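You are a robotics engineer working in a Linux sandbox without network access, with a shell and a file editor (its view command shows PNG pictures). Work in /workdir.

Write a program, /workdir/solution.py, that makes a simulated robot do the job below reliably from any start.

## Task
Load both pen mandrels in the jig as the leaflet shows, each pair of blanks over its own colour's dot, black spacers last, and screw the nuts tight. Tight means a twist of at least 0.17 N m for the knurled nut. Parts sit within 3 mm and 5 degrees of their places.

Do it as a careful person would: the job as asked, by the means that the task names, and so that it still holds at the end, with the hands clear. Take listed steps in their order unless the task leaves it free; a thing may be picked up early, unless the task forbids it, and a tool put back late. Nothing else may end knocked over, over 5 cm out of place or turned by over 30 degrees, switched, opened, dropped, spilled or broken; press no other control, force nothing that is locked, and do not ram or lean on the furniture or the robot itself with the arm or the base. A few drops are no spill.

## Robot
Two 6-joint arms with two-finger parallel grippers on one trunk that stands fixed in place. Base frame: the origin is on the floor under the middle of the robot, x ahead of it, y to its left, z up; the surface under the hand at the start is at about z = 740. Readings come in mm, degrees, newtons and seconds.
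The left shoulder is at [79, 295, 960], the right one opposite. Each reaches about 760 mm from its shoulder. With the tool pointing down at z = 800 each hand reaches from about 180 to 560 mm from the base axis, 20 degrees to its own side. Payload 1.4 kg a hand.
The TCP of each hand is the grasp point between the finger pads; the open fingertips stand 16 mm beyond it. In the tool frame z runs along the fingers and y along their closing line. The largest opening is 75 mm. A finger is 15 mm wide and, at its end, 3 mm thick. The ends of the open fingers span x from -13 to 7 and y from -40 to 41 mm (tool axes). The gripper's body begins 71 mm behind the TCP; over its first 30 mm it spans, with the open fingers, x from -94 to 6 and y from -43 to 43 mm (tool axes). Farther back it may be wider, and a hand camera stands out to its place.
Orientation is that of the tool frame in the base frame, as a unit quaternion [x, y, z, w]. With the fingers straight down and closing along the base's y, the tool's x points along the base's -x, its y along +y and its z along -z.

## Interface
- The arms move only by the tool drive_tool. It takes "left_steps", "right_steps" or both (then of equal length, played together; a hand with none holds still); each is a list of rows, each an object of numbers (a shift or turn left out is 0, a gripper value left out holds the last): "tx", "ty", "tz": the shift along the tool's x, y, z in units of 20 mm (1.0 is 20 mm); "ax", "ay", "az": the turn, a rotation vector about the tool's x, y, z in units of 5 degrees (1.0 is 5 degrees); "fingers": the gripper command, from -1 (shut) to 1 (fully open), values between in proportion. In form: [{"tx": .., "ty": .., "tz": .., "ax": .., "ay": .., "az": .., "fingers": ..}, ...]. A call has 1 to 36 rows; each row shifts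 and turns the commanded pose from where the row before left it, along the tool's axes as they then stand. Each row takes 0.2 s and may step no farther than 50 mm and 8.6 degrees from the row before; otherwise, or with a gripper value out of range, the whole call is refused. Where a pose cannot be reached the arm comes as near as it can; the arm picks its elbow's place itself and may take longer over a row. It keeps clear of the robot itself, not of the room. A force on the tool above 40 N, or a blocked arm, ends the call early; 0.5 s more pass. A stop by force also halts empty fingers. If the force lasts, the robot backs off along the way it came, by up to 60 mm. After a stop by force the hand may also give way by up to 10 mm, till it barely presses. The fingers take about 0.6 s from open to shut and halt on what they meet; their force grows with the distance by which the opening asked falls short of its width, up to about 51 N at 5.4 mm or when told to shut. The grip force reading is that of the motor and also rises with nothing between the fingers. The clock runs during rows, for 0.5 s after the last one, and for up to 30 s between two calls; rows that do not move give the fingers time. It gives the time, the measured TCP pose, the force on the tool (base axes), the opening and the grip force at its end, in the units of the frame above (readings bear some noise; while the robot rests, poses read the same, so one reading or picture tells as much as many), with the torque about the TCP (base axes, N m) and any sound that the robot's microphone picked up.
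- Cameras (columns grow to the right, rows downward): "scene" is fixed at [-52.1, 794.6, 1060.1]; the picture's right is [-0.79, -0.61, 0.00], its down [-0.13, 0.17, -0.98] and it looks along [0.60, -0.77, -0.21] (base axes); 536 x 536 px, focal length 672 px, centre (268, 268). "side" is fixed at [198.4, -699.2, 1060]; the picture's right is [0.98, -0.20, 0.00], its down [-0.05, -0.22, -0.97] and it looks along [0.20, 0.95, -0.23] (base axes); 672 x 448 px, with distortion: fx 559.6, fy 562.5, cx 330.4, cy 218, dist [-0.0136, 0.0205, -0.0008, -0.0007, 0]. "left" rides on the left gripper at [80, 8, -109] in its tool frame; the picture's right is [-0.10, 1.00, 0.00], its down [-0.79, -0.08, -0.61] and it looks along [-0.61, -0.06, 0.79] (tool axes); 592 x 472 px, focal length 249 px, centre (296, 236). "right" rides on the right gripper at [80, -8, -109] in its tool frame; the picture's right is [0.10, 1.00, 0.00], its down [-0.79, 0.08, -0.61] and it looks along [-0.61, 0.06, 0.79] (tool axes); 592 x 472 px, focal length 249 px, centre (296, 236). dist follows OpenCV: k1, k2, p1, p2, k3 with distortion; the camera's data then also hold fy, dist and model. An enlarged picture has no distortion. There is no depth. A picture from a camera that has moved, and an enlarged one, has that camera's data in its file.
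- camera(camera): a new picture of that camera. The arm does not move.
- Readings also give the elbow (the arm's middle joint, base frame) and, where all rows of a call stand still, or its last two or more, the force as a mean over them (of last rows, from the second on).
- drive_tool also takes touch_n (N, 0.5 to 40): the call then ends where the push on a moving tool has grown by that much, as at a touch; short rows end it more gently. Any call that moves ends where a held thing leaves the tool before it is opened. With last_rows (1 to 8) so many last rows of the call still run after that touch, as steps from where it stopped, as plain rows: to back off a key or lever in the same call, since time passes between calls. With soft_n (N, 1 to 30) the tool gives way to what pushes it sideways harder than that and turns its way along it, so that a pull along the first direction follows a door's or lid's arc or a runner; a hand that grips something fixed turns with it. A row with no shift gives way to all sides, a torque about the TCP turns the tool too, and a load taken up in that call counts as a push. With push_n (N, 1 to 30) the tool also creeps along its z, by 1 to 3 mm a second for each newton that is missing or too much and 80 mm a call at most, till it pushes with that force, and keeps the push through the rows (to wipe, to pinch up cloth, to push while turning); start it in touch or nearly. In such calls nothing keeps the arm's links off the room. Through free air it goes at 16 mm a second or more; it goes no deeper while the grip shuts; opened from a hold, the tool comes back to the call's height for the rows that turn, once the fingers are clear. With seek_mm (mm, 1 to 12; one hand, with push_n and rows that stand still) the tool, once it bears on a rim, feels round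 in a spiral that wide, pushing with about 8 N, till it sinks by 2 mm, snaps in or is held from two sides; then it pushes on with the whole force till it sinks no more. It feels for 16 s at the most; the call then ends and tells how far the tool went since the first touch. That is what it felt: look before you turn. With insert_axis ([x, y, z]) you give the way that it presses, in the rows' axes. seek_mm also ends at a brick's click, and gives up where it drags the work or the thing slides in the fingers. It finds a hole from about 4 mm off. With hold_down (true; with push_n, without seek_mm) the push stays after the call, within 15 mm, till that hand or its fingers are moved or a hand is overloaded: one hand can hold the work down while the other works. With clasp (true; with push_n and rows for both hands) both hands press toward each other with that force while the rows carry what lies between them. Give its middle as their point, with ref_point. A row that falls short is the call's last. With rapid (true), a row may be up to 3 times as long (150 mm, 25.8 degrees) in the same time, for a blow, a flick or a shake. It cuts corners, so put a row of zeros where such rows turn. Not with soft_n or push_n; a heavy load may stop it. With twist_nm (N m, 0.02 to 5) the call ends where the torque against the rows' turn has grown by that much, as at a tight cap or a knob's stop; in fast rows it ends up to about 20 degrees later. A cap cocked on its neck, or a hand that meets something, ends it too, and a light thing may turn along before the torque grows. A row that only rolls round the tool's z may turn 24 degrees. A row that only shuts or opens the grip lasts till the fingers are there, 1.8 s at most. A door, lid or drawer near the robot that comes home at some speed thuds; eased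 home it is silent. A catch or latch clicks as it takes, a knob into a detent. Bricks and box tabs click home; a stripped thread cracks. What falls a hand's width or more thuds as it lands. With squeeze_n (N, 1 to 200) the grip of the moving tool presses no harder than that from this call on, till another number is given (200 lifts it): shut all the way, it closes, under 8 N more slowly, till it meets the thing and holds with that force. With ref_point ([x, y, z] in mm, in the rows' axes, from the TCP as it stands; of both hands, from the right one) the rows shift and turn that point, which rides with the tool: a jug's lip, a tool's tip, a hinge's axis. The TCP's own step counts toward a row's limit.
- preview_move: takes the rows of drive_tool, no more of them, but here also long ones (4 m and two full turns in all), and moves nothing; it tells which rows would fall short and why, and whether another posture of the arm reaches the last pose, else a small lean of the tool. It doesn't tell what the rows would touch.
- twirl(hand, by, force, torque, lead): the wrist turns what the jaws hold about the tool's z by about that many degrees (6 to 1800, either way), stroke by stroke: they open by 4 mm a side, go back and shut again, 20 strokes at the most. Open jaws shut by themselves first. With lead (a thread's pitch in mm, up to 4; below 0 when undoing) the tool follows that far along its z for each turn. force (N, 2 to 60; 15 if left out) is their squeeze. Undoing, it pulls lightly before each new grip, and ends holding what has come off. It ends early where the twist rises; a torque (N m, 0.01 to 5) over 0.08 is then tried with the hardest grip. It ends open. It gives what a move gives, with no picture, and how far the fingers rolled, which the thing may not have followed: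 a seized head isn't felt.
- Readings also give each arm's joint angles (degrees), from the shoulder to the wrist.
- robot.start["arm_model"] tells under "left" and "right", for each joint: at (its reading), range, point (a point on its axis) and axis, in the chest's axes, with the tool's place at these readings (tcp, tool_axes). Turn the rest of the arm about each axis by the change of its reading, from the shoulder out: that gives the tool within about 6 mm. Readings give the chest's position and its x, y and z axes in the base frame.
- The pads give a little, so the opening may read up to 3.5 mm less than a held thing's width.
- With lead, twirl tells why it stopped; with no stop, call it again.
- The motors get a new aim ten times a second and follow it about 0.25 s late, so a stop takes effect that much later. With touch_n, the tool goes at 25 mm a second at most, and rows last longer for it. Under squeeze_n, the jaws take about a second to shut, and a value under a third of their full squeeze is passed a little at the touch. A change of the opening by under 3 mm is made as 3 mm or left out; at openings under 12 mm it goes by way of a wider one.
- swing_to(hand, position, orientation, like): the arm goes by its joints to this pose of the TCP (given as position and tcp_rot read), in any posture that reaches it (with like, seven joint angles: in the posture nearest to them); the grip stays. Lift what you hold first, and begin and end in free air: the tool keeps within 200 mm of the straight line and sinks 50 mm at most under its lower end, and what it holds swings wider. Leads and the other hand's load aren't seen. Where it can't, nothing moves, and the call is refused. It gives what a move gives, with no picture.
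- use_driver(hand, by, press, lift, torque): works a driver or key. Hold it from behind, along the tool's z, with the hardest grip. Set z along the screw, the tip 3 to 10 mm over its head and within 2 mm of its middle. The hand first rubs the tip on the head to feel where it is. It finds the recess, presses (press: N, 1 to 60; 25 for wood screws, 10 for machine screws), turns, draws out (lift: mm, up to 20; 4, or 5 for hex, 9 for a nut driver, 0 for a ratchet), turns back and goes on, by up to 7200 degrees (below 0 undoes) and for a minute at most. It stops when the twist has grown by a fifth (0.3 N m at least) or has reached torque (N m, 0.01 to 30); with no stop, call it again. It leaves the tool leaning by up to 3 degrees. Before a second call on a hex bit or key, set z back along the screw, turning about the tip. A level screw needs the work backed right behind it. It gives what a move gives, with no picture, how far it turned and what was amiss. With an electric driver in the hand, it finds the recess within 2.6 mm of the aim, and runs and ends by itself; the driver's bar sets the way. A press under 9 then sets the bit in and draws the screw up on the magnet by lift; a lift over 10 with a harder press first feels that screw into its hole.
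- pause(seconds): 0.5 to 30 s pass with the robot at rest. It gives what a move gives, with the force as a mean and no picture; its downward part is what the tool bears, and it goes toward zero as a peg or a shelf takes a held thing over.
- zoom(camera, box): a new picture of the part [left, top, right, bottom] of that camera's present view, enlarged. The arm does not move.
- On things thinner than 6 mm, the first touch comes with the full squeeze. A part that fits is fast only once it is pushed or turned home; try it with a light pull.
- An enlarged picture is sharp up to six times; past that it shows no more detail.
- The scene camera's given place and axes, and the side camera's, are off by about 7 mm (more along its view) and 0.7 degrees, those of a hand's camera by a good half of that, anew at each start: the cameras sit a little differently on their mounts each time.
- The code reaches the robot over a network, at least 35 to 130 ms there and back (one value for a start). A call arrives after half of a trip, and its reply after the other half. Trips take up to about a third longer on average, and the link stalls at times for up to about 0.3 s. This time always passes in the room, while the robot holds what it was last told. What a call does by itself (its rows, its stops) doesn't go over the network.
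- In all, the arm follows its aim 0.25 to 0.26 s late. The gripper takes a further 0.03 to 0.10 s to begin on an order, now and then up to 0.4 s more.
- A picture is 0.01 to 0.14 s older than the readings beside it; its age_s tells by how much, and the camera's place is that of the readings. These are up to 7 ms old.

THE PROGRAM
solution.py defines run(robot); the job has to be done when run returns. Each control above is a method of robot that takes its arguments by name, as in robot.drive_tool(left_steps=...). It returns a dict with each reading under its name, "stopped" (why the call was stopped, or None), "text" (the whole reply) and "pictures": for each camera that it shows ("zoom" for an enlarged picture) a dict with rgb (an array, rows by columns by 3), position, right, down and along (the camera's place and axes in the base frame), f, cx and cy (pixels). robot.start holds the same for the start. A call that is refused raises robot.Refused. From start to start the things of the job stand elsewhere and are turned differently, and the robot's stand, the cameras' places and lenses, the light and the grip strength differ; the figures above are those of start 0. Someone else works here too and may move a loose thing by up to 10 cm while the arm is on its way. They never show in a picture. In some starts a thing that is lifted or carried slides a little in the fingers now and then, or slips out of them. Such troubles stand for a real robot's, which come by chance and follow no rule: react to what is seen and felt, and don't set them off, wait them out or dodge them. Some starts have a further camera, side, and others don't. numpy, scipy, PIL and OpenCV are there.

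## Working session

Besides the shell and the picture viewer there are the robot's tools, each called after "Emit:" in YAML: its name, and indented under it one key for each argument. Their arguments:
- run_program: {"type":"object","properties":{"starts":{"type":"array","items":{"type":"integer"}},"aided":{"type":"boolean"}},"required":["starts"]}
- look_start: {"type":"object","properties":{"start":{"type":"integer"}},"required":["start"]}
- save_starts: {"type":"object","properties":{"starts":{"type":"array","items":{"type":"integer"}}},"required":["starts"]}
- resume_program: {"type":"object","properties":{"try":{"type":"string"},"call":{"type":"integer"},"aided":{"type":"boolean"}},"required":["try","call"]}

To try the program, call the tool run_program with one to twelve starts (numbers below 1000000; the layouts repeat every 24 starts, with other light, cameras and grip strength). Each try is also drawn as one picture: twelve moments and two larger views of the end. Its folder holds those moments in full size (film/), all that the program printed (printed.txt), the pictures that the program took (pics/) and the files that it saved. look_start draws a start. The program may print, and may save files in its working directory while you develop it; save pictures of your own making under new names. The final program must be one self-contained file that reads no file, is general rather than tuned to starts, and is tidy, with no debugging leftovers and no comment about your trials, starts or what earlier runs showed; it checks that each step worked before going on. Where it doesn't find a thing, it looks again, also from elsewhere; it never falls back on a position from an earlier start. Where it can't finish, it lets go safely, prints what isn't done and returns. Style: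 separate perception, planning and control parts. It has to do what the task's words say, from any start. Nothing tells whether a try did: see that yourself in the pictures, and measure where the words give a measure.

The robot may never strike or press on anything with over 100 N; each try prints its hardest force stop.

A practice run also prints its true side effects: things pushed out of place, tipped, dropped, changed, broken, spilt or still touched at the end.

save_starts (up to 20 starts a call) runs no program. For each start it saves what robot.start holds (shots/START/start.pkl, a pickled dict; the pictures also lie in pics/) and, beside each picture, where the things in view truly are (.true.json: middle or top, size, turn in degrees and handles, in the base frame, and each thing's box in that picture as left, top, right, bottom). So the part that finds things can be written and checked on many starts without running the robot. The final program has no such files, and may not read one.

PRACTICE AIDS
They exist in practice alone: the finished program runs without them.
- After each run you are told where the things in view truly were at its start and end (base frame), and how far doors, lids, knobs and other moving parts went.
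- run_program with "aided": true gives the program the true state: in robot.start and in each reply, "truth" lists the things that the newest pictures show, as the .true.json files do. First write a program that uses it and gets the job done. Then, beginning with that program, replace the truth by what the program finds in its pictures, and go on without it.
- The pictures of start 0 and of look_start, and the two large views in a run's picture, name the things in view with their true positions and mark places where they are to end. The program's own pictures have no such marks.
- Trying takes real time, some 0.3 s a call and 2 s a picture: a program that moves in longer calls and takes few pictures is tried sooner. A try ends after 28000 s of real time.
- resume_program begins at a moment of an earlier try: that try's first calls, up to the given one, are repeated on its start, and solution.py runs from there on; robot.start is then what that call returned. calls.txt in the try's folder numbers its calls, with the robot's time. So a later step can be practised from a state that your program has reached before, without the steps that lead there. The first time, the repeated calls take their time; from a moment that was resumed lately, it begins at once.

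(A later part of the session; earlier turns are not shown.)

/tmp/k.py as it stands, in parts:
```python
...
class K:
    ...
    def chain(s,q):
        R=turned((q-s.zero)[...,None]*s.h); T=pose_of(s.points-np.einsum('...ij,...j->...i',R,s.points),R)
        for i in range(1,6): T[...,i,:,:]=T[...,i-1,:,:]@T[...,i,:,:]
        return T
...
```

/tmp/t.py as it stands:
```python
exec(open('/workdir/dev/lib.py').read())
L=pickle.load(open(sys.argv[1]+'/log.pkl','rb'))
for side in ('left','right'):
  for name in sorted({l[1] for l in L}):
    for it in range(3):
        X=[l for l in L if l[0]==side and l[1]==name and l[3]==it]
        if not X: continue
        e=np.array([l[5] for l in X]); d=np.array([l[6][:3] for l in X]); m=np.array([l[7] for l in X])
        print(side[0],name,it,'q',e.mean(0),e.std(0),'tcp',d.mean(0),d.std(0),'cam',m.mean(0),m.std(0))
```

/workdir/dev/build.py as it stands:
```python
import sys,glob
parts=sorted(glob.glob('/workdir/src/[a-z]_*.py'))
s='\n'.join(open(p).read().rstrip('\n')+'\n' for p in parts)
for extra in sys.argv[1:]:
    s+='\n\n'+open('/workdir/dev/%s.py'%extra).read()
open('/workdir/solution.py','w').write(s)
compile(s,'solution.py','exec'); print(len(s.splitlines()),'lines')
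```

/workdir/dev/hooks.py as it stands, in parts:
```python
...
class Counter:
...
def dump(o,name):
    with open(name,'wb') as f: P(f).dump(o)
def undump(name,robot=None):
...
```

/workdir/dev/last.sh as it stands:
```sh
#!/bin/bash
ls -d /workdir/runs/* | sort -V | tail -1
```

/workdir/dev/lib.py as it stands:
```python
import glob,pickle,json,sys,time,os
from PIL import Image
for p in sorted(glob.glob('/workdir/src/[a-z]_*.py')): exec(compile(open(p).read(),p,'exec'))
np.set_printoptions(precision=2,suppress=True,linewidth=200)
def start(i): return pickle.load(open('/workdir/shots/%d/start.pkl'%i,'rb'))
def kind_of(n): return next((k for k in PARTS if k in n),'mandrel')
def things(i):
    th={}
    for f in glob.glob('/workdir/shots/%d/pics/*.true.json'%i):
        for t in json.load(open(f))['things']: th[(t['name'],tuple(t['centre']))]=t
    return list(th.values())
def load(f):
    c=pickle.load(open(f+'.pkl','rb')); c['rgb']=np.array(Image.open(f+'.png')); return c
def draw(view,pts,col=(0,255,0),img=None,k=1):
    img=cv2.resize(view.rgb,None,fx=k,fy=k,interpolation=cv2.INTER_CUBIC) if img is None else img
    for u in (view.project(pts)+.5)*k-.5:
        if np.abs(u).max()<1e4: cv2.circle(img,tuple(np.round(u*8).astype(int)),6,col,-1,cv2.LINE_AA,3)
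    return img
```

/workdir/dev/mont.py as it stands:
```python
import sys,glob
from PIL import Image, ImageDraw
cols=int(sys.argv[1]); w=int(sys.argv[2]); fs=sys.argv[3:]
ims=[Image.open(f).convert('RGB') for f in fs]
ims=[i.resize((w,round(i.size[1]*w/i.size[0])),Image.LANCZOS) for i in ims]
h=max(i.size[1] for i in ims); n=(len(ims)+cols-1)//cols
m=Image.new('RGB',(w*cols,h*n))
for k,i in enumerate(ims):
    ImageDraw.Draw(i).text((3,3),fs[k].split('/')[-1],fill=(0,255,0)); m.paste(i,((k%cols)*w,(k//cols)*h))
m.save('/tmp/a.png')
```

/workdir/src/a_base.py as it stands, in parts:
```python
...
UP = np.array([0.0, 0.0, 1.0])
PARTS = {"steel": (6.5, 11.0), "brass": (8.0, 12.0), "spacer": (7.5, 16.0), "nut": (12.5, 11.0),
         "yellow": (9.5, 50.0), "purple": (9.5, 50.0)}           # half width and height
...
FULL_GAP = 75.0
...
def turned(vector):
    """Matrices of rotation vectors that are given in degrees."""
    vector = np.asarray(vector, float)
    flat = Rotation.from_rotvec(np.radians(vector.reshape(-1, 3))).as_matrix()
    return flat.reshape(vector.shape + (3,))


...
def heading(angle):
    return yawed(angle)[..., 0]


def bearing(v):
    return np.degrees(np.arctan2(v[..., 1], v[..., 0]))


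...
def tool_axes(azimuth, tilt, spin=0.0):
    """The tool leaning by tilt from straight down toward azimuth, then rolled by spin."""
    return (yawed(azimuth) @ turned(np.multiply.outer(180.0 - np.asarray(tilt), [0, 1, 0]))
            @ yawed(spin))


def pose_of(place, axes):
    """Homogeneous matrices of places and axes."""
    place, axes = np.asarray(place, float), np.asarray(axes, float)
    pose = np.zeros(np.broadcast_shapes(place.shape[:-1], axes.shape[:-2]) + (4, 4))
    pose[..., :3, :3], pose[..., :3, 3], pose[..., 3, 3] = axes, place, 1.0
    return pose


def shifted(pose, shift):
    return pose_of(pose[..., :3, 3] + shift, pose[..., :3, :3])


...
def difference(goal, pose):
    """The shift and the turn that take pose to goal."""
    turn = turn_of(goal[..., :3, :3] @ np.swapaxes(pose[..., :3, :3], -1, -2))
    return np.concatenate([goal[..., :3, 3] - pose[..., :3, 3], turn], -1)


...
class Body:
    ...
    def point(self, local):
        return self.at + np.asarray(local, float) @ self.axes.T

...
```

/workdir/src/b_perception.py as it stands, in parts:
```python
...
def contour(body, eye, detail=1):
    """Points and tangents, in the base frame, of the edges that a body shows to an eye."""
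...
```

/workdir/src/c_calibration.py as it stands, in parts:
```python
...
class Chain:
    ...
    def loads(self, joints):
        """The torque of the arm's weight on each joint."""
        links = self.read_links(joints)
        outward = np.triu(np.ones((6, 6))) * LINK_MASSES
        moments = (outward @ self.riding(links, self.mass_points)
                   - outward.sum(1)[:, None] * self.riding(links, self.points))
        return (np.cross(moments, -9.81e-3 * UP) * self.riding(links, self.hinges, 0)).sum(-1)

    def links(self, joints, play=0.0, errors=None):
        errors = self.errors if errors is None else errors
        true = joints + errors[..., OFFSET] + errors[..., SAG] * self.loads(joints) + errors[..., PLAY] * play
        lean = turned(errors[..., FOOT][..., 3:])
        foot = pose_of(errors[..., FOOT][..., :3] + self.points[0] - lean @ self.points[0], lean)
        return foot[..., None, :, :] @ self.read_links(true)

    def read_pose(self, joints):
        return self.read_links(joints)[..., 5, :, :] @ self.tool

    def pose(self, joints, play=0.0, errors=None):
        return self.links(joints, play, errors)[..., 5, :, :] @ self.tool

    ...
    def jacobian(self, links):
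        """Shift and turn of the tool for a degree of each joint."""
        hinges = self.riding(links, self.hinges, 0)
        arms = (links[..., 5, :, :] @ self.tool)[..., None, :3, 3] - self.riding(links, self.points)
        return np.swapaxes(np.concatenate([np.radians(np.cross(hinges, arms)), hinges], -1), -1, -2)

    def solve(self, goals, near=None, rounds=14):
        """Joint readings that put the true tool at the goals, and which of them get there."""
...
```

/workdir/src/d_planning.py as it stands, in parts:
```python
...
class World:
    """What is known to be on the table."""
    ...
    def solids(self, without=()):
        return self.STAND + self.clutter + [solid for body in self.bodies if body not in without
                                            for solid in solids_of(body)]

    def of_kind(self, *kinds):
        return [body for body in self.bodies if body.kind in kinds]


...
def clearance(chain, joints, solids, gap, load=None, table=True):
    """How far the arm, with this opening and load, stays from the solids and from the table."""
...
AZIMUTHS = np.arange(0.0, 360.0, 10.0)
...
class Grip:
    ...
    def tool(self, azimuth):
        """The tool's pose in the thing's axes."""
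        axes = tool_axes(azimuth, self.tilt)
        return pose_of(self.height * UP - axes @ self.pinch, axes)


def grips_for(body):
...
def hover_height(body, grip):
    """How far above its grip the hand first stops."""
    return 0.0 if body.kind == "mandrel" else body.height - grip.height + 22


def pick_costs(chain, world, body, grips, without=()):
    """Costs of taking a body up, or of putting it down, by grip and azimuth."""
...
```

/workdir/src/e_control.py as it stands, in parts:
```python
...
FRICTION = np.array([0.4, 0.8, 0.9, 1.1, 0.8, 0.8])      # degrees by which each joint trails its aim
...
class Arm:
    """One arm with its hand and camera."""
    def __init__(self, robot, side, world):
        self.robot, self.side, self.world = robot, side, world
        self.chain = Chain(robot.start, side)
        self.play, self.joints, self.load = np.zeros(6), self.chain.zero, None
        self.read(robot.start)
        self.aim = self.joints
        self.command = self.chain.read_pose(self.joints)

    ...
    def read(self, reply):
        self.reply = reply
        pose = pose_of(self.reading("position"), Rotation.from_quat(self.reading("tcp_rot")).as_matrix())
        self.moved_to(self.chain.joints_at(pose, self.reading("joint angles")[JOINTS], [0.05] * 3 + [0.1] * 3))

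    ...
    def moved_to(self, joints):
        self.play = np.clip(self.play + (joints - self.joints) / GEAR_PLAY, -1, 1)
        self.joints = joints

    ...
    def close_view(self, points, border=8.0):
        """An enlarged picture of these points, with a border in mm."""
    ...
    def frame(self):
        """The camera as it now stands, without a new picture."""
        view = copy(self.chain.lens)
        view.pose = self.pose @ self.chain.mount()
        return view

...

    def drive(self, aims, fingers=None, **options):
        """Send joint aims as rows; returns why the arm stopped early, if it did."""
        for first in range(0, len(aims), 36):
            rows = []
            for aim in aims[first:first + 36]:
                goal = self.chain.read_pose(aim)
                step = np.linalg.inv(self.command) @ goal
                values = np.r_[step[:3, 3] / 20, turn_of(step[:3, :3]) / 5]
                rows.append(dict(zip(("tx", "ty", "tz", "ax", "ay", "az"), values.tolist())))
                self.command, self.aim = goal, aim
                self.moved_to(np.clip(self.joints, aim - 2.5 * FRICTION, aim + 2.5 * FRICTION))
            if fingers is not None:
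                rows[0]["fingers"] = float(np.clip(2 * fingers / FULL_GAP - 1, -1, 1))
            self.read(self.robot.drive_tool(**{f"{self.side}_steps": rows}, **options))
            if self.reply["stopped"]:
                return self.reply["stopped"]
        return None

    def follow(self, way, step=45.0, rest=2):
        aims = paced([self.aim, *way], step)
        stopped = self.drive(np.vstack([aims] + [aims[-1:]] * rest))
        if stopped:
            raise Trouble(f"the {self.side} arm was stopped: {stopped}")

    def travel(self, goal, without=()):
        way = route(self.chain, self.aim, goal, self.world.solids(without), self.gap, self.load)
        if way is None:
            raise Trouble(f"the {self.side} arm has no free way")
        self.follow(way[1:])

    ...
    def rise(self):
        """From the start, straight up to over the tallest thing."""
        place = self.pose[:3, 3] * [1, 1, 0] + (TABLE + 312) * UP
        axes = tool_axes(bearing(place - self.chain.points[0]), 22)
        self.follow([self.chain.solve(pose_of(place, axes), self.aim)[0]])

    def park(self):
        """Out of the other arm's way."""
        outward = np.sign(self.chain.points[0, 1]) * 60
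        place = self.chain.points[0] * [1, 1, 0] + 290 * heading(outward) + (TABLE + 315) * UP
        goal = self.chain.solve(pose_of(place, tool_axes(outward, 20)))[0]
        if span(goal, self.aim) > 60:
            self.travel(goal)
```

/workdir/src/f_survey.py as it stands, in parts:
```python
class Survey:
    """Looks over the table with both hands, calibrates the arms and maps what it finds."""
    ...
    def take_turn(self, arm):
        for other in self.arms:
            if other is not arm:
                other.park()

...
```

```bash
cd /workdir; python3 /tmp/t.py $(dev/last.sh)
```

```text
l a 0 q [-0.04  0.07  0.2   0.02  0.05 -0.35] [0.12 0.03 0.33 0.38 0.25 0.21] tcp [ 0.03  1.73 -1.82] [1.03 0.75 1.03] cam [ 2.66  0.65 -2.58] [2.92 0.31 1.93]
l a 1 q [-0.03  0.09  0.1   0.04  0.09 -0.08] [0.02 0.03 0.12 0.13 0.04 0.14] tcp [ 0.08  1.18 -1.44] [0.32 0.61 0.73] cam [ 2.06  0.45 -2.22] [2.26 0.28 1.48]
l a 2 q [-0.04  0.09 -0.04  0.1   0.1   0.05] [0.02 0.04 0.09 0.12 0.08 0.06] tcp [ 0.39  0.52 -0.72] [0.34 0.66 0.78] cam [ 2.29  0.64 -2.25] [2.56 0.26 1.58]
l b 0 q [-0.01  0.11  0.32  0.07  0.27 -0.11] [0.08 0.08 0.12 0.11 0.08 0.11] tcp [-0.22  2.77 -2.97] [0.6  0.64 0.91] cam [ 2.3   0.8  -2.24] [1.5  0.18 0.91]
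l b 1 q [-0.03  0.15  0.03 -0.02  0.04 -0.07] [0.09 0.1  0.17 0.08 0.09 0.05] tcp [ 0.16  0.68 -1.43] [0.86 0.88 0.83] cam [ 3.64  0.58 -3.11] [2.43 0.37 1.62]
l b 2 q [-0.02  0.09 -0.04  0.02 -0.02 -0.03] [0.06 0.11 0.08 0.11 0.05 0.09] tcp [ 0.1   0.12 -0.58] [0.65 0.61 1.25] cam [ 2.11  0.79 -2.11] [2.29 0.1  1.62]
l c 0 q [-0.05  0.    0.16  0.12  0.19 -0.05] [0.09 0.03 0.32 0.14 0.11 0.1 ] tcp [ 0.38  1.78 -1.2 ] [0.37 1.71 1.56] cam [-0.53  0.36 -0.41] [1.53 0.21 1.21]
l c 1 q [-0.02 -0.01  0.08  0.06  0.05 -0.13] [0.11 0.01 0.37 0.18 0.17 0.15] tcp [ 0.08  0.8  -0.5 ] [0.19 1.87 1.69] cam [ 3.99  0.68 -3.55] [1.47 0.25 0.99]
l c 2 q [-0.01 -0.01 -0.02  0.06 -0.01 -0.02] [0.02 0.01 0.16 0.09 0.09 0.09] tcp [0.05 0.05 0.09] [0.29 0.88 0.77] cam [ 2.39  0.67 -2.59] [2.06 0.23 1.4 ]
l d 0 q [-0.03 -0.02  0.11  0.21  0.09 -0.07] [0.05 0.05 0.1  0.16 0.06 0.08] tcp [-0.06  1.52 -0.98] [0.34 0.29 0.37] cam [ 2.67  0.68 -2.6 ] [3.21 0.17 2.16]
l d 1 q [-0.01 -0.04  0.07  0.02  0.01 -0.02] [0.06 0.05 0.18 0.1  0.08 0.07] tcp [-0.09  0.4  -0.11] [0.61 0.6  0.87] cam [ 4.43  0.79 -3.66] [2.02 0.18 1.25]
l d 2 q [ 0.01 -0.01  0.01  0.13  0.03  0.  ] [0.03 0.02 0.07 0.09 0.07 0.05] tcp [-0.18  0.41 -0.21] [0.39 0.38 0.42] cam [ 2.16  0.7  -2.17] [2.36 0.14 1.44]
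r a 0 q [ 0.19 -0.09  0.19 -0.07 -0.1  -0.1 ] [0.07 0.12 0.32 0.18 0.11 0.15] tcp [-2.02  0.7  -0.24] [0.9  1.34 1.17] cam [ 6.13 -0.35 -2.29] [4.85 0.16 2.73]
r a 1 q [ 0.02 -0.09  0.22 -0.08 -0.07 -0.06] [0.06 0.13 0.18 0.14 0.07 0.12] tcp [-0.63 -0.38 -0.33] [0.58 0.49 0.64] cam [ 3.34 -0.44 -0.75] [2.53 0.43 1.49]
r a 2 q [-0.01 -0.09  0.04 -0.07  0.02 -0.03] [0.06 0.11 0.22 0.2  0.09 0.07] tcp [0.25 0.14 0.77] [0.7  0.81 1.6 ] cam [ 3.14 -0.6  -0.62] [2.45 0.43 1.32]
r b 0 q [ 0.19  0.13  0.42 -0.13  0.1  -0.06] [0.09 0.05 0.22 0.14 0.1  0.07] tcp [-2.36 -1.1  -3.42] [0.58 0.96 1.03] cam [ 6.01 -0.03 -2.05] [3.48 0.46 1.89]
r b 1 q [-0.01  0.09  0.22 -0.08 -0.05 -0.05] [0.06 0.03 0.18 0.1  0.1  0.05] tcp [-0.56 -1.03 -2.07] [0.38 0.72 0.88] cam [ 2.72  0.19 -0.31] [1.83 0.24 0.93]
r b 2 q [ 0.    0.1   0.12 -0.07  0.01  0.05] [0.03 0.03 0.1  0.11 0.07 0.04] tcp [-0.33 -0.57 -1.54] [0.32 0.44 0.65] cam [ 4.39  0.34 -1.33] [3.48 0.38 1.92]
r c 0 q [ 0.17  0.06  0.17  0.12  0.24 -0.  ] [0.08 0.03 0.15 0.12 0.12 0.07] tcp [-1.65 -0.88 -1.7 ] [0.51 0.69 0.78] cam [ 3.55 -0.29 -0.74] [2.39 0.34 1.34]
r c 1 q [ 0.08  0.08 -0.05 -0.05  0.07 -0.02] [0.03 0.05 0.21 0.08 0.04 0.06] tcp [-0.36  0.51 -0.31] [0.45 0.94 0.95] cam [ 4.82 -0.31 -1.47] [3.9  0.66 2.22]
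r c 2 q [ 0.    0.06 -0.04  0.01 -0.06 -0.01] [0.07 0.02 0.21 0.12 0.08 0.04] tcp [-0.16  0.1  -0.46] [0.23 1.11 1.09] cam [ 3.99 -0.17 -1.03] [2.87 0.28 1.67]
r d 0 q [ 0.06  0.09  0.27  0.02  0.08 -0.08] [0.07 0.03 0.22 0.22 0.04 0.02] tcp [-1.11 -1.49 -2.43] [0.64 0.82 0.96] cam [ 2.25 -0.03 -0.05] [0.25 0.31 0.11]
r d 1 q [-0.    0.08  0.01  0.08  0.1   0.01] [0.07 0.03 0.09 0.2  0.13 0.07] tcp [-0.04 -0.71 -0.95] [0.5  0.97 0.49] cam [ 2.17 -0.14  0.08] [0.37 0.35 0.12]
r d 2 q [ 0.03  0.07 -0.05  0.   -0.03  0.  ] [0.05 0.03 0.23 0.14 0.06 0.06] tcp [-0.28  0.28 -0.39] [0.64 1.22 1.44] cam [1.7  0.22 0.21] [0.47 0.22 0.19]
```

```bash
cd /workdir; ls runs/013_start0/pics | tail -3; python3 dev/mont.py 2 592 $(ls runs/013_start0/pics/*zoom.png | sed -n '3p;100p')  runs/013_start0/film/08*.png runs/013_start0/film/10*.png
```

```text
444_zoom.png
446_zoom.json
446_zoom.png
```

View /tmp/a.png

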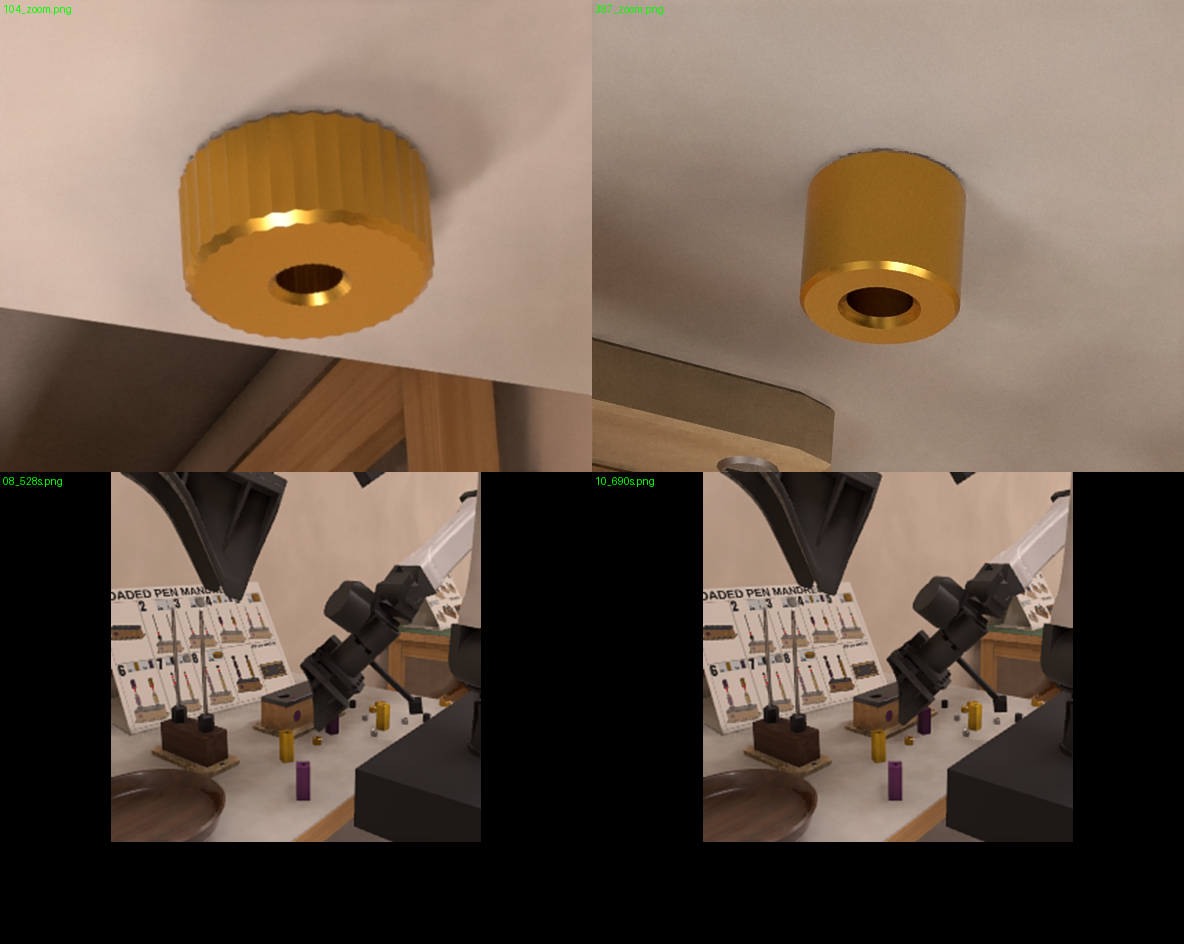

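```bash
cd /workdir; python3 - <<'E'
s=open('src/e_control.py').read()
old=s[s.index('    def drive('):s.index('    def follow(')]
new='''    def rows_to(self, aim):
        """The rows that take the commanded pose to these joint aims."""
        goal, rows = self.chain.read_pose(aim), []
        shift, turn = np.split(difference(goal, self.command), 2)
        count = int(max(np.linalg.norm(shift) / 49, np.linalg.norm(turn) / 8.5)) + 1
        for _ in range(count):
            values = np.r_[shift @ self.command[:3, :3] / 20, turn @ self.command[:3, :3] / 5] / count
            rows.append(dict(zip(("tx", "ty", "tz", "ax", "ay", "az"), values.tolist())))
            self.command = pose_of(self.command[:3, 3] + shift / count, turned(turn / count) @ self.command[:3, :3])
        self.command, self.aim = goal, aim
        self.moved_to(np.clip(self.joints, aim - 3.5 * FRICTION, aim + 3.5 * FRICTION))
        return rows

    def drive(self, aims, fingers=None, **options):
        """Go through joint aims, a row each; returns why the arm stopped early, if it did."""
        rows = [row for aim in aims for row in self.rows_to(aim)]
        if fingers is not None:
            rows[0]["fingers"] = float(np.clip(2 * fingers / FULL_GAP - 1, -1, 1))
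        for first in range(0, len(rows), 36):
            self.read(self.robot.drive_tool(**{f"{self.side}_steps": rows[first:first + 36]}, **options))
            if self.reply["stopped"]:
                return self.reply["stopped"]
        return None

    def settle(self, goal, tolerance=0.6, tries=12):
        """Tap the joints through their friction till the tool is at the goal; returns the miss."""
        weights = np.array([1, 1, 1, 1.0, 1.0, 1.0])
        for _ in range(tries):
            miss = difference(goal, self.pose) * weights
            if np.linalg.norm(miss) < tolerance:
                break
            slope = self.chain.jacobian(self.chain.links(self.joints)) * weights[:, None]
            wanted = np.linalg.solve(slope.T @ slope + 0.3 * np.eye(6), slope.T @ miss)
            way = np.sign(wanted) * (np.abs(wanted) * np.linalg.norm(slope, axis=0) > tolerance / 3)
            index = (way > 0).astype(int), np.arange(6)
            before, tap = self.joints, way * (self.breakaway[index] + 1.1 * np.abs(wanted))
            self.drive([before + tap] * 2 + [before + np.abs(way) * wanted] * 2)
            got = (self.joints - before) * way
            self.log.append((before, wanted, tap, self.joints - before))
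            stuck = np.abs(way) * (got < 0.02)
            change = 0.1 * stuck + np.clip(0.5 * (np.abs(wanted * way) - got), -0.2, 0.2) * (np.abs(wanted) < 0.7)
            self.breakaway[index] = np.clip(self.breakaway[index] + change, 0.3 * FRICTION, 2.5 * FRICTION + 0.3)
        return float(np.linalg.norm(difference(goal, self.pose) * weights))

'''
s=s.replace(old,new)
s=s.replace('''        self.read(robot.start)
''','''        self.breakaway = np.array([FRICTION + 0.3] * 2)  # taps that just move each joint, down and up
        self.log = []
        self.read(robot.start)
''')
open('src/e_control.py','w').write(s)
E
cat > dev/x_settle.py <<'E'
def run(robot):
    robot=Counter(robot); W=World(); arms=[Arm(robot,s,W) for s in ('left','right')]; S=Survey(arms,W); S.run(); dump(S,'survey.pkl'); print('survey calls',robot.n)
    rng=np.random.default_rng(0); log=[]; views=[]
    for arm in S.arms:
        S.take_turn(arm); arm.drive([arm.aim],fingers=40); n=0
        for b in W.of_kind(*PARTS):
            g=grips_for(b); c=pick_costs(arm.chain,W,b,g); i,j=np.unravel_index(c.argmin(),c.shape)
            if c.min()>5: continue
            T=shifted(b.pose@g[i].tool(AZIMUTHS[j]),(hover_height(b,g[i])+12)*UP); q=arm.chain.solve(T)[0]
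            try: arm.travel(q)
            except Trouble as e: print(e); continue
            for k in range(2):
                e0=difference(T,arm.pose); n0=robot.n; m=arm.settle(T); log.append((arm.side,e0,robot.n-n0,m)); v=arm.close_view(contour(b,arm.frame.eye)[0]); views.append((b,v,arm.side,arm.joints,arm.play)); T=shifted(T,rng.normal(0,2,3))
        for b in W.of_kind('mandrel'):
            for h,tilt in ((100,55),(235,50),(260,45)):
              for d in (-25,25):
                az=bearing(b.at-arm.chain.points[0])+d; q,ok=arm.chain.solve(pose_of(b.at+h*UP-heading(az)*45,tool_axes(az,tilt)))
                if not ok or clearance(arm.chain,q[None],W.solids(),40)[0]<18: continue
                arm.travel(q); arm.drive([q]*3); views.append((b,arm.close_view(b.point([[0,0,40],[0,0,85]] if h<200 else [[0,0,212],[0,0,242]])),arm.side,arm.joints,arm.play))
    dump((log,views,[a.log for a in arms],[a.breakaway for a in arms]),'log.pkl')
E
python3 dev/build.py hooks x_settle
```

```text
1525 lines
```

Emit:
run_program:
  starts: [1,7]

```text
start 1: the program ran to its end; ended at 1109 s after 698 calls; force stops 0; side effects: none; picture: runs/014_start1/film.png
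truly, at the start (base frame, mm): pen mandrel middle [486.0, 250.0, 871.0], turned -90.0 degrees; steel bushing middle [405.0, -113.0, 745.0], turned -97.0 degrees; purple pen blank middle [593.0, 15.0, 765.0], turned -11.0 degrees; brass bushing middle [404.0, -44.0, 746.0], turned -16.0 degrees; purple pen blank middle [385.0, 220.0, 765.0], turned -44.0 degrees; steel bushing middle [393.0, 95.0, 745.0], turned 90.0 degrees; black spacer middle [444.0, -259.0, 748.0], turned 51.0 degrees; pen mandrel middle [554.0, 250.0, 871.0], turned -90.0 degrees; steel bushing middle [303.0, -62.0, 745.0], turned -12.0 degrees; yellow pen blank middle [443.0, -153.0, 765.0], turned 100.0 degrees; brass bushing middle [344.0, -154.0, 746.0], turned -154.0 degrees; yellow pen blank middle [405.0, 56.0, 765.0], turned -41.0 degrees; steel bushing middle [578.0, -23.0, 745.0], turned -145.0 degrees; black spacer middle [386.0, -186.0, 748.0], turned 126.0 degrees; knurled nut middle [435.0, -208.0, 745.0], turned -114.0 degrees; knurled nut middle [281.0, -286.0, 745.0], turned 158.0 degrees
truly, at the end (base frame, mm): pen mandrel middle [486.0, 250.0, 871.0], turned -90.0 degrees; steel bushing middle [405.0, -113.0, 745.0], turned -97.0 degrees; purple pen blank middle [593.0, 15.0, 765.0], turned -11.0 degrees; brass bushing middle [404.0, -44.0, 746.0], turned -16.0 degrees; purple pen blank middle [363.0, 242.0, 750.0], turned -44.0 degrees; steel bushing middle [393.0, 95.0, 745.0], turned 90.0 degrees; black spacer middle [444.0, -259.0, 748.0], turned 51.0 degrees; pen mandrel middle [554.0, 250.0, 871.0], turned -90.0 degrees; steel bushing middle [303.0, -62.0, 745.0], turned -12.0 degrees; yellow pen blank middle [443.0, -153.0, 765.0], turned 100.0 degrees; brass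 bushing middle [344.0, -154.0, 746.0], turned -154.0 degrees; yellow pen blank middle [405.0, 56.0, 765.0], turned -41.0 degrees; steel bushing middle [578.0, -23.0, 745.0], turned -145.0 degrees; black spacer middle [386.0, -186.0, 748.0], turned 126.0 degrees; knurled nut middle [435.0, -208.0, 745.0], turned -114.0 degrees; knurled nut middle [281.0, -286.0, 745.0], turned 158.0 degrees
survey calls 71

start 7: the program ran to its end; ended at 1082 s after 655 calls; force stops 0; side effects: none; picture: runs/014_start7/film.png
truly, at the start (base frame, mm): pen mandrel middle [436.0, 200.0, 871.0], turned -90.0 degrees; steel bushing middle [564.0, -232.0, 745.0], turned 40.0 degrees; purple pen blank middle [298.0, 67.0, 765.0], turned 80.0 degrees; brass bushing middle [528.0, 49.0, 746.0], turned 37.0 degrees; purple pen blank middle [341.0, -163.0, 765.0], turned -99.0 degrees; steel bushing middle [248.0, 154.0, 745.0], turned 144.0 degrees; black spacer middle [351.0, -307.0, 748.0], turned 100.0 degrees; pen mandrel middle [504.0, 200.0, 871.0], turned -90.0 degrees; steel bushing middle [299.0, -27.0, 745.0], turned -40.0 degrees; yellow pen blank middle [293.0, 114.0, 765.0], turned 123.0 degrees; brass bushing middle [304.0, -302.0, 746.0], turned -123.0 degrees; yellow pen blank middle [544.0, -20.0, 765.0], turned 178.0 degrees; steel bushing middle [286.0, -78.0, 745.0], turned -7.0 degrees; black spacer middle [352.0, -119.0, 748.0], turned 58.0 degrees; knurled nut middle [258.0, -118.0, 745.0], turned 78.0 degrees; knurled nut middle [523.0, -178.0, 745.0], turned 153.0 degrees
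truly, at the end (base frame, mm): pen mandrel middle [436.0, 200.0, 871.0], turned -90.0 degrees; steel bushing middle [564.0, -232.0, 745.0], turned 40.0 degrees; purple pen blank middle [298.0, 67.0, 765.0], turned 80.0 degrees; brass bushing middle [528.0, 49.0, 746.0], turned 37.0 degrees; purple pen blank middle [341.0, -163.0, 765.0], turned -99.0 degrees; steel bushing middle [248.0, 154.0, 745.0], turned 144.0 degrees; black spacer middle [351.0, -307.0, 748.0], turned 100.0 degrees; pen mandrel middle [504.0, 200.0, 871.0], turned -90.0 degrees; steel bushing middle [299.0, -27.0, 745.0], turned -40.0 degrees; yellow pen blank middle [293.0, 114.0, 765.0], turned 123.0 degrees; brass bushing middle [302.0, -302.0, 746.0], turned -124.0 degrees; yellow pen blank middle [544.0, -20.0, 765.0], turned 178.0 degrees; steel bushing middle [286.0, -78.0, 745.0], turned -7.0 degrees; black spacer middle [352.0, -119.0, 748.0], turned 58.0 degrees; knurled nut middle [258.0, -118.0, 745.0], turned 78.0 degrees; knurled nut middle [523.0, -178.0, 745.0], turned 153.0 degrees
survey calls 69
```

```bash
cd /workdir; python3 dev/ev_survey.py runs/014_*; cat > /tmp/t.py <<'E'
exec(open('/workdir/dev/lib.py').read()); exec(open('/workdir/dev/hooks.py').read())
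for d in sys.argv[1:]:
    log,views,taps,br=undump(d+'/log.pkl')
    for k,side in enumerate(('left','right')):
        L=[l for l in log if l[0]==side]
        print(side,'arrive',np.array([l[1] for l in L[::2]]).std(0),'calls',[l[2] for l in L],'miss',np.round([l[3] for l in L],1)); print(br[k].ravel())
    T=taps[0]+taps[1]; w=np.array([t[1] for t in T]); tap=np.array([t[2] for t in T]); got=np.array([t[3] for t in T])
    for j in range(6):
        m=tap[:,j]!=0; a=np.abs(w[m,j]); g=got[m,j]*np.sign(w[m,j])
        print(j,'idle %.3f'%got[~m,j].std(),*['| %.2f: n%d %.2f+-%.2f stuck %.2f'%(a[s].mean(),s.sum(),g[s].mean(),g[s].std(),(g[s]<.02).mean()) for s in ((a<.12),(a>.12)&(a<.3),(a>.3)&(a<.7),a>.7) if s.any()])
E
python3 /tmp/t.py runs/014_*
```

```text
1 n 20 shift [3.6 2.7] rot 0.63 scale 0.9985 rms 0.52 max 1.33 yaw [-1.3  0.1  0.   0.7] mand [-0.7 -0.5  0.3 -0.4] jig [489.8  -0.1] 740.2 -0.6 0.84 miss [] px 0.42 minscore 0.33
7 n 20 shift [ 9.94 -7.02] rot -1.28 scale 1.0002 rms 0.38 max 0.57 yaw [ 1.   1.3  2.  -1.2] mand [ 3.2  1.   4.1 -2. ] jig [440. -50.] 740.2 1.3 0.85 miss [] px 0.61 minscore 0.42
left arrive [ 5.42  2.65 12.03  1.21  0.94  0.8 ] calls [12, 12, 12, 12, 12, 12, 12, 10, 12, 10, 3, 12, 12, 3, 12, 12, 4, 12, 12, 12, 4, 5, 12, 7] miss [0.8 1.7 3.3 4.  3.4 3.6 1.7 0.6 1.4 0.4 0.4 2.9 1.1 0.3 0.7 1.5 0.6 2.  0.7 2.  0.5 0.5 0.2 0.6]
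[0.98 1.05 1.57 0.5  0.84 1.16 0.69 1.24 0.27 1.28 0.88 0.59]
right arrive [2.73 3.9  8.81 0.92 0.86 0.96] calls [10, 2, 6, 5, 8, 6, 12, 12, 9, 6, 6, 12, 4, 12, 9, 5, 12, 12, 12, 12, 12, 12, 12, 12, 12, 12, 12, 12] miss [ 0.3  0.4  0.5  0.3  0.2  0.6  0.6  1.6  0.5  0.5  0.5  1.2  0.5  2.4  0.5  0.4  1.   1.4  2.5  2.1  5.7  7.6 11.9 11.1  2.2 12.7  3.3  5.5]
[0.69 2.3  1.58 0.56 0.85 1.09 1.09 1.69 1.13 1.6  1.05 1.18]
0 idle 0.058 | 0.07: n221 0.09+-0.11 stuck 0.28 | 0.18: n143 0.20+-0.15 stuck 0.08 | 0.41: n43 0.48+-0.21 stuck 0.00 | 0.83: n7 0.93+-0.23 stuck 0.00
1 idle 0.238 | 0.07: n138 0.14+-0.29 stuck 0.41 | 0.20: n153 0.21+-0.27 stuck 0.30 | 0.45: n91 0.47+-0.45 stuck 0.14 | 1.14: n41 1.26+-1.08 stuck 0.02
2 idle 0.322 | 0.07: n156 0.23+-0.41 stuck 0.25 | 0.19: n151 0.27+-0.36 stuck 0.19 | 0.45: n109 0.28+-0.64 stuck 0.28 | 1.12: n40 -0.33+-1.77 stuck 0.55
3 idle 0.531 | 0.08: n126 0.18+-0.35 stuck 0.29 | 0.20: n163 0.34+-0.44 stuck 0.19 | 0.39: n62 0.51+-0.51 stuck 0.18 | 0.98: n9 1.01+-0.42 stuck 0.00
4 idle 0.048 | 0.08: n89 0.14+-0.14 stuck 0.16 | 0.18: n64 0.21+-0.17 stuck 0.11 | 0.48: n27 0.43+-0.19 stuck 0.04 | 0.76: n3 0.45+-0.22 stuck 0.00
5 idle 0.038 | 0.20: n70 0.23+-0.19 stuck 0.13 | 0.52: n24 0.56+-0.24 stuck 0.00 | 0.85: n5 0.89+-0.30 stuck 0.00
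left arrive [3.37 3.83 8.93 0.89 0.87 0.92] calls [4, 12, 12, 12, 12, 6, 7, 12, 10, 4, 12, 9, 12, 12, 12, 5, 12, 12, 12, 12, 12, 12, 12, 9] miss [ 0.5  0.4  2.4  3.7  1.8  0.3  0.5  0.6  0.3  0.4  1.6  0.3  1.5  3.7  0.9  0.3  7.2  0.8  1.4 10.   2.4  6.   1.1  0.4]
[1.07 1.16 1.24 1.11 1.46 1.75 0.52 0.98 0.75 0.91 0.96 0.7 ]
right arrive [4.51 3.61 5.89 0.67 1.   0.94] calls [11, 7, 5, 6, 11, 3, 12, 4, 9, 9, 12, 1, 12, 5, 7, 12, 5, 8, 5, 10, 12, 3, 12, 2, 7, 8, 12, 4] miss [0.6 0.5 0.2 0.2 0.6 0.6 1.8 0.4 0.5 0.4 1.4 0.4 0.6 0.5 0.6 5.2 0.4 0.5 0.3 0.5 2.8 0.6 1.1 0.2 0.2 0.4 2.2 0.5]
[0.97 1.98 1.28 1.1  1.34 1.49 0.49 1.72 0.55 0.7  0.79 0.91]
0 idle 0.077 | 0.07: n207 0.10+-0.10 stuck 0.19 | 0.19: n130 0.20+-0.14 stuck 0.10 | 0.47: n41 0.53+-0.19 stuck 0.00 | 0.87: n3 1.01+-0.22 stuck 0.00
1 idle 0.058 | 0.07: n129 0.12+-0.20 stuck 0.32 | 0.20: n154 0.21+-0.27 stuck 0.27 | 0.45: n84 0.50+-0.50 stuck 0.18 | 1.08: n38 1.37+-0.52 stuck 0.00
2 idle 0.158 | 0.07: n158 0.18+-0.25 stuck 0.27 | 0.18: n148 0.25+-0.34 stuck 0.24 | 0.46: n89 0.47+-0.53 stuck 0.13 | 0.92: n16 0.95+-0.79 stuck 0.12
3 idle 0.076 | 0.08: n109 0.18+-0.24 stuck 0.30 | 0.20: n146 0.27+-0.27 stuck 0.18 | 0.44: n57 0.50+-0.36 stuck 0.05 | 0.89: n11 1.01+-0.26 stuck 0.00
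4 idle 0.042 | 0.08: n79 0.13+-0.12 stuck 0.20 | 0.17: n44 0.19+-0.16 stuck 0.11 | 0.43: n35 0.43+-0.22 stuck 0.03 | 0.78: n5 0.71+-0.11 stuck 0.00
5 idle 0.059 | 0.22: n67 0.22+-0.18 stuck 0.10 | 0.46: n31 0.49+-0.22 stuck 0.06 | 0.77: n7 0.76+-0.21 stuck 0.00
```

```bash
cd /workdir; cat > dev/x_pulse.py <<'E'
def run(robot):
    robot=Counter(robot); W=World(); arms=[Arm(robot,s,W) for s in ('left','right')]; rng=np.random.default_rng(0); log=[]
    for a in arms: a.rise()
    arms[1].park()
    for arm in arms:
        s=np.sign(arm.chain.points[0,1])
        for ip,(r,z,tilt) in enumerate(((300,1050,20),(450,1050,35),(590,1045,52),(560,1040,80),(300,870,40),(420,870,45))):
            az=-s*35 if z>1000 else -s*65
            T=pose_of(arm.chain.points[0]*[1,1,0]+heading(az)*r+z*UP,tool_axes(az,tilt)); q,ok=arm.chain.solve(T)
            if not ok: print('no',ip); continue
            arm.follow([q]); log.append((arm.side,ip,'arrive',q,arm.joints,arm.chain.loads(q)))
            c=np.zeros(6)
            for k in range(2):
                for sg in (1,-1):
                    arm.drive([q+sg*3*np.array([1,1,-1,1,1,1])]*2+list(np.linspace(q+sg*3*np.array([1,1,-1,1,1,1]),q,8))+[q]*3); log.append((arm.side,ip,'ramp',q,arm.joints,sg)); c+=(q-arm.joints)/4
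            for k in range(36):
                b=arm.joints; on=(rng.random(6)<.5)*np.where(rng.random(6)<.5+np.clip((q-b)*.6,-.5,.5),1,-1); amp=on*(FRICTION+rng.uniform(.3,2.0,6))
                arm.drive([b+c,b+c+amp,b+c,b+c],rapid=True) if np.abs(difference(arm.chain.read_pose(b+amp),arm.chain.read_pose(b))[3:]).sum()<8 else None
                if arm.joints is not b: log.append((arm.side,ip,'pulse',b,arm.joints,amp))
        arm.follow([arm.chain.solve(shifted(T,180*UP))[0]]); arm.park()
    pickle.dump(log,open('log.pkl','wb'))
E
python3 dev/build.py hooks x_pulse
```

```text
1526 lines
```

Emit:
run_program:
  starts: [16,23]

```text
start 16: the program ran to its end; ended at 752 s after 469 calls; force stops 0; side effects: none; picture: runs/015_start16/film.png
truly, at the start (base frame, mm): pen mandrel middle [536.0, 350.0, 871.0], turned -90.0 degrees; steel bushing middle [380.0, -158.0, 745.0], turned 168.0 degrees; purple pen blank middle [404.0, 315.0, 765.0], turned -145.0 degrees; brass bushing middle [399.0, 95.0, 746.0], turned 40.0 degrees; purple pen blank middle [632.0, 152.0, 765.0], turned -136.0 degrees; steel bushing middle [410.0, 229.0, 745.0], turned 142.0 degrees; black spacer middle [449.0, 122.0, 748.0], turned 68.0 degrees; pen mandrel middle [604.0, 350.0, 871.0], turned -90.0 degrees; steel bushing middle [553.0, -23.0, 745.0], turned 70.0 degrees; yellow pen blank middle [625.0, 253.0, 765.0], turned 120.0 degrees; brass bushing middle [434.0, 5.0, 746.0], turned 107.0 degrees; yellow pen blank middle [476.0, 194.0, 765.0], turned -175.0 degrees; steel bushing middle [632.0, -97.0, 745.0], turned -82.0 degrees; black spacer middle [539.0, 208.0, 748.0], turned -32.0 degrees; knurled nut middle [380.0, 6.0, 745.0], turned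 127.0 degrees; knurled nut middle [449.0, -110.0, 745.0], turned -55.0 degrees
truly, at the end (base frame, mm): pen mandrel middle [536.0, 350.0, 871.0], turned -90.0 degrees; steel bushing middle [380.0, -158.0, 745.0], turned 168.0 degrees; purple pen blank middle [404.0, 315.0, 765.0], turned -145.0 degrees; brass bushing middle [399.0, 95.0, 746.0], turned 40.0 degrees; purple pen blank middle [632.0, 152.0, 765.0], turned -136.0 degrees; steel bushing middle [410.0, 229.0, 745.0], turned 142.0 degrees; black spacer middle [449.0, 122.0, 748.0], turned 68.0 degrees; pen mandrel middle [604.0, 350.0, 871.0], turned -90.0 degrees; steel bushing middle [553.0, -23.0, 745.0], turned 70.0 degrees; yellow pen blank middle [625.0, 253.0, 765.0], turned 120.0 degrees; brass bushing middle [434.0, 5.0, 746.0], turned 107.0 degrees; yellow pen blank middle [476.0, 194.0, 765.0], turned -175.0 degrees; steel bushing middle [632.0, -97.0, 745.0], turned -82.0 degrees; black spacer middle [539.0, 208.0, 748.0], turned -32.0 degrees; knurled nut middle [380.0, 6.0, 745.0], turned 127.0 degrees; knurled nut middle [449.0, -110.0, 745.0], turned -55.0 degrees

start 23: the program ran to its end; ended at 752 s after 466 calls; force stops 0; side effects: none; picture: runs/015_start23/film.png
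truly, at the start (base frame, mm): pen mandrel middle [536.0, 300.0, 871.0], turned -90.0 degrees; steel bushing middle [663.0, -193.0, 745.0], turned -109.0 degrees; purple pen blank middle [561.0, 207.0, 765.0], turned 54.0 degrees; brass bushing middle [389.0, 72.0, 746.0], turned 102.0 degrees; purple pen blank middle [689.0, 116.0, 765.0], turned 57.0 degrees; steel bushing middle [637.0, 99.0, 745.0], turned -63.0 degrees; black spacer middle [464.0, -76.0, 748.0], turned -164.0 degrees; pen mandrel middle [604.0, 300.0, 871.0], turned -90.0 degrees; steel bushing middle [370.0, -109.0, 745.0], turned -176.0 degrees; yellow pen blank middle [445.0, 243.0, 765.0], turned 129.0 degrees; brass bushing middle [423.0, 103.0, 746.0], turned -171.0 degrees; yellow pen blank middle [730.0, 327.0, 765.0], turned 57.0 degrees; steel bushing middle [515.0, -114.0, 745.0], turned -80.0 degrees; black spacer middle [611.0, -63.0, 748.0], turned 12.0 degrees; knurled nut middle [546.0, -232.0, 745.0], turned 117.0 degrees; knurled nut middle [349.0, -19.0, 745.0], turned -94.0 degrees
truly, at the end (base frame, mm): pen mandrel middle [536.0, 300.0, 871.0], turned -90.0 degrees; steel bushing middle [663.0, -193.0, 745.0], turned -109.0 degrees; purple pen blank middle [561.0, 207.0, 765.0], turned 54.0 degrees; brass bushing middle [389.0, 72.0, 746.0], turned 102.0 degrees; purple pen blank middle [689.0, 116.0, 765.0], turned 57.0 degrees; steel bushing middle [637.0, 99.0, 745.0], turned -63.0 degrees; black spacer middle [464.0, -76.0, 748.0], turned -164.0 degrees; pen mandrel middle [604.0, 300.0, 871.0], turned -90.0 degrees; steel bushing middle [370.0, -109.0, 745.0], turned -176.0 degrees; yellow pen blank middle [445.0, 243.0, 765.0], turned 129.0 degrees; brass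 bushing middle [423.0, 103.0, 746.0], turned -171.0 degrees; yellow pen blank middle [730.0, 327.0, 765.0], turned 57.0 degrees; steel bushing middle [515.0, -114.0, 745.0], turned -80.0 degrees; black spacer middle [611.0, -63.0, 748.0], turned 12.0 degrees; knurled nut middle [546.0, -232.0, 745.0], turned 117.0 degrees; knurled nut middle [349.0, -19.0, 745.0], turned -94.0 degrees
```

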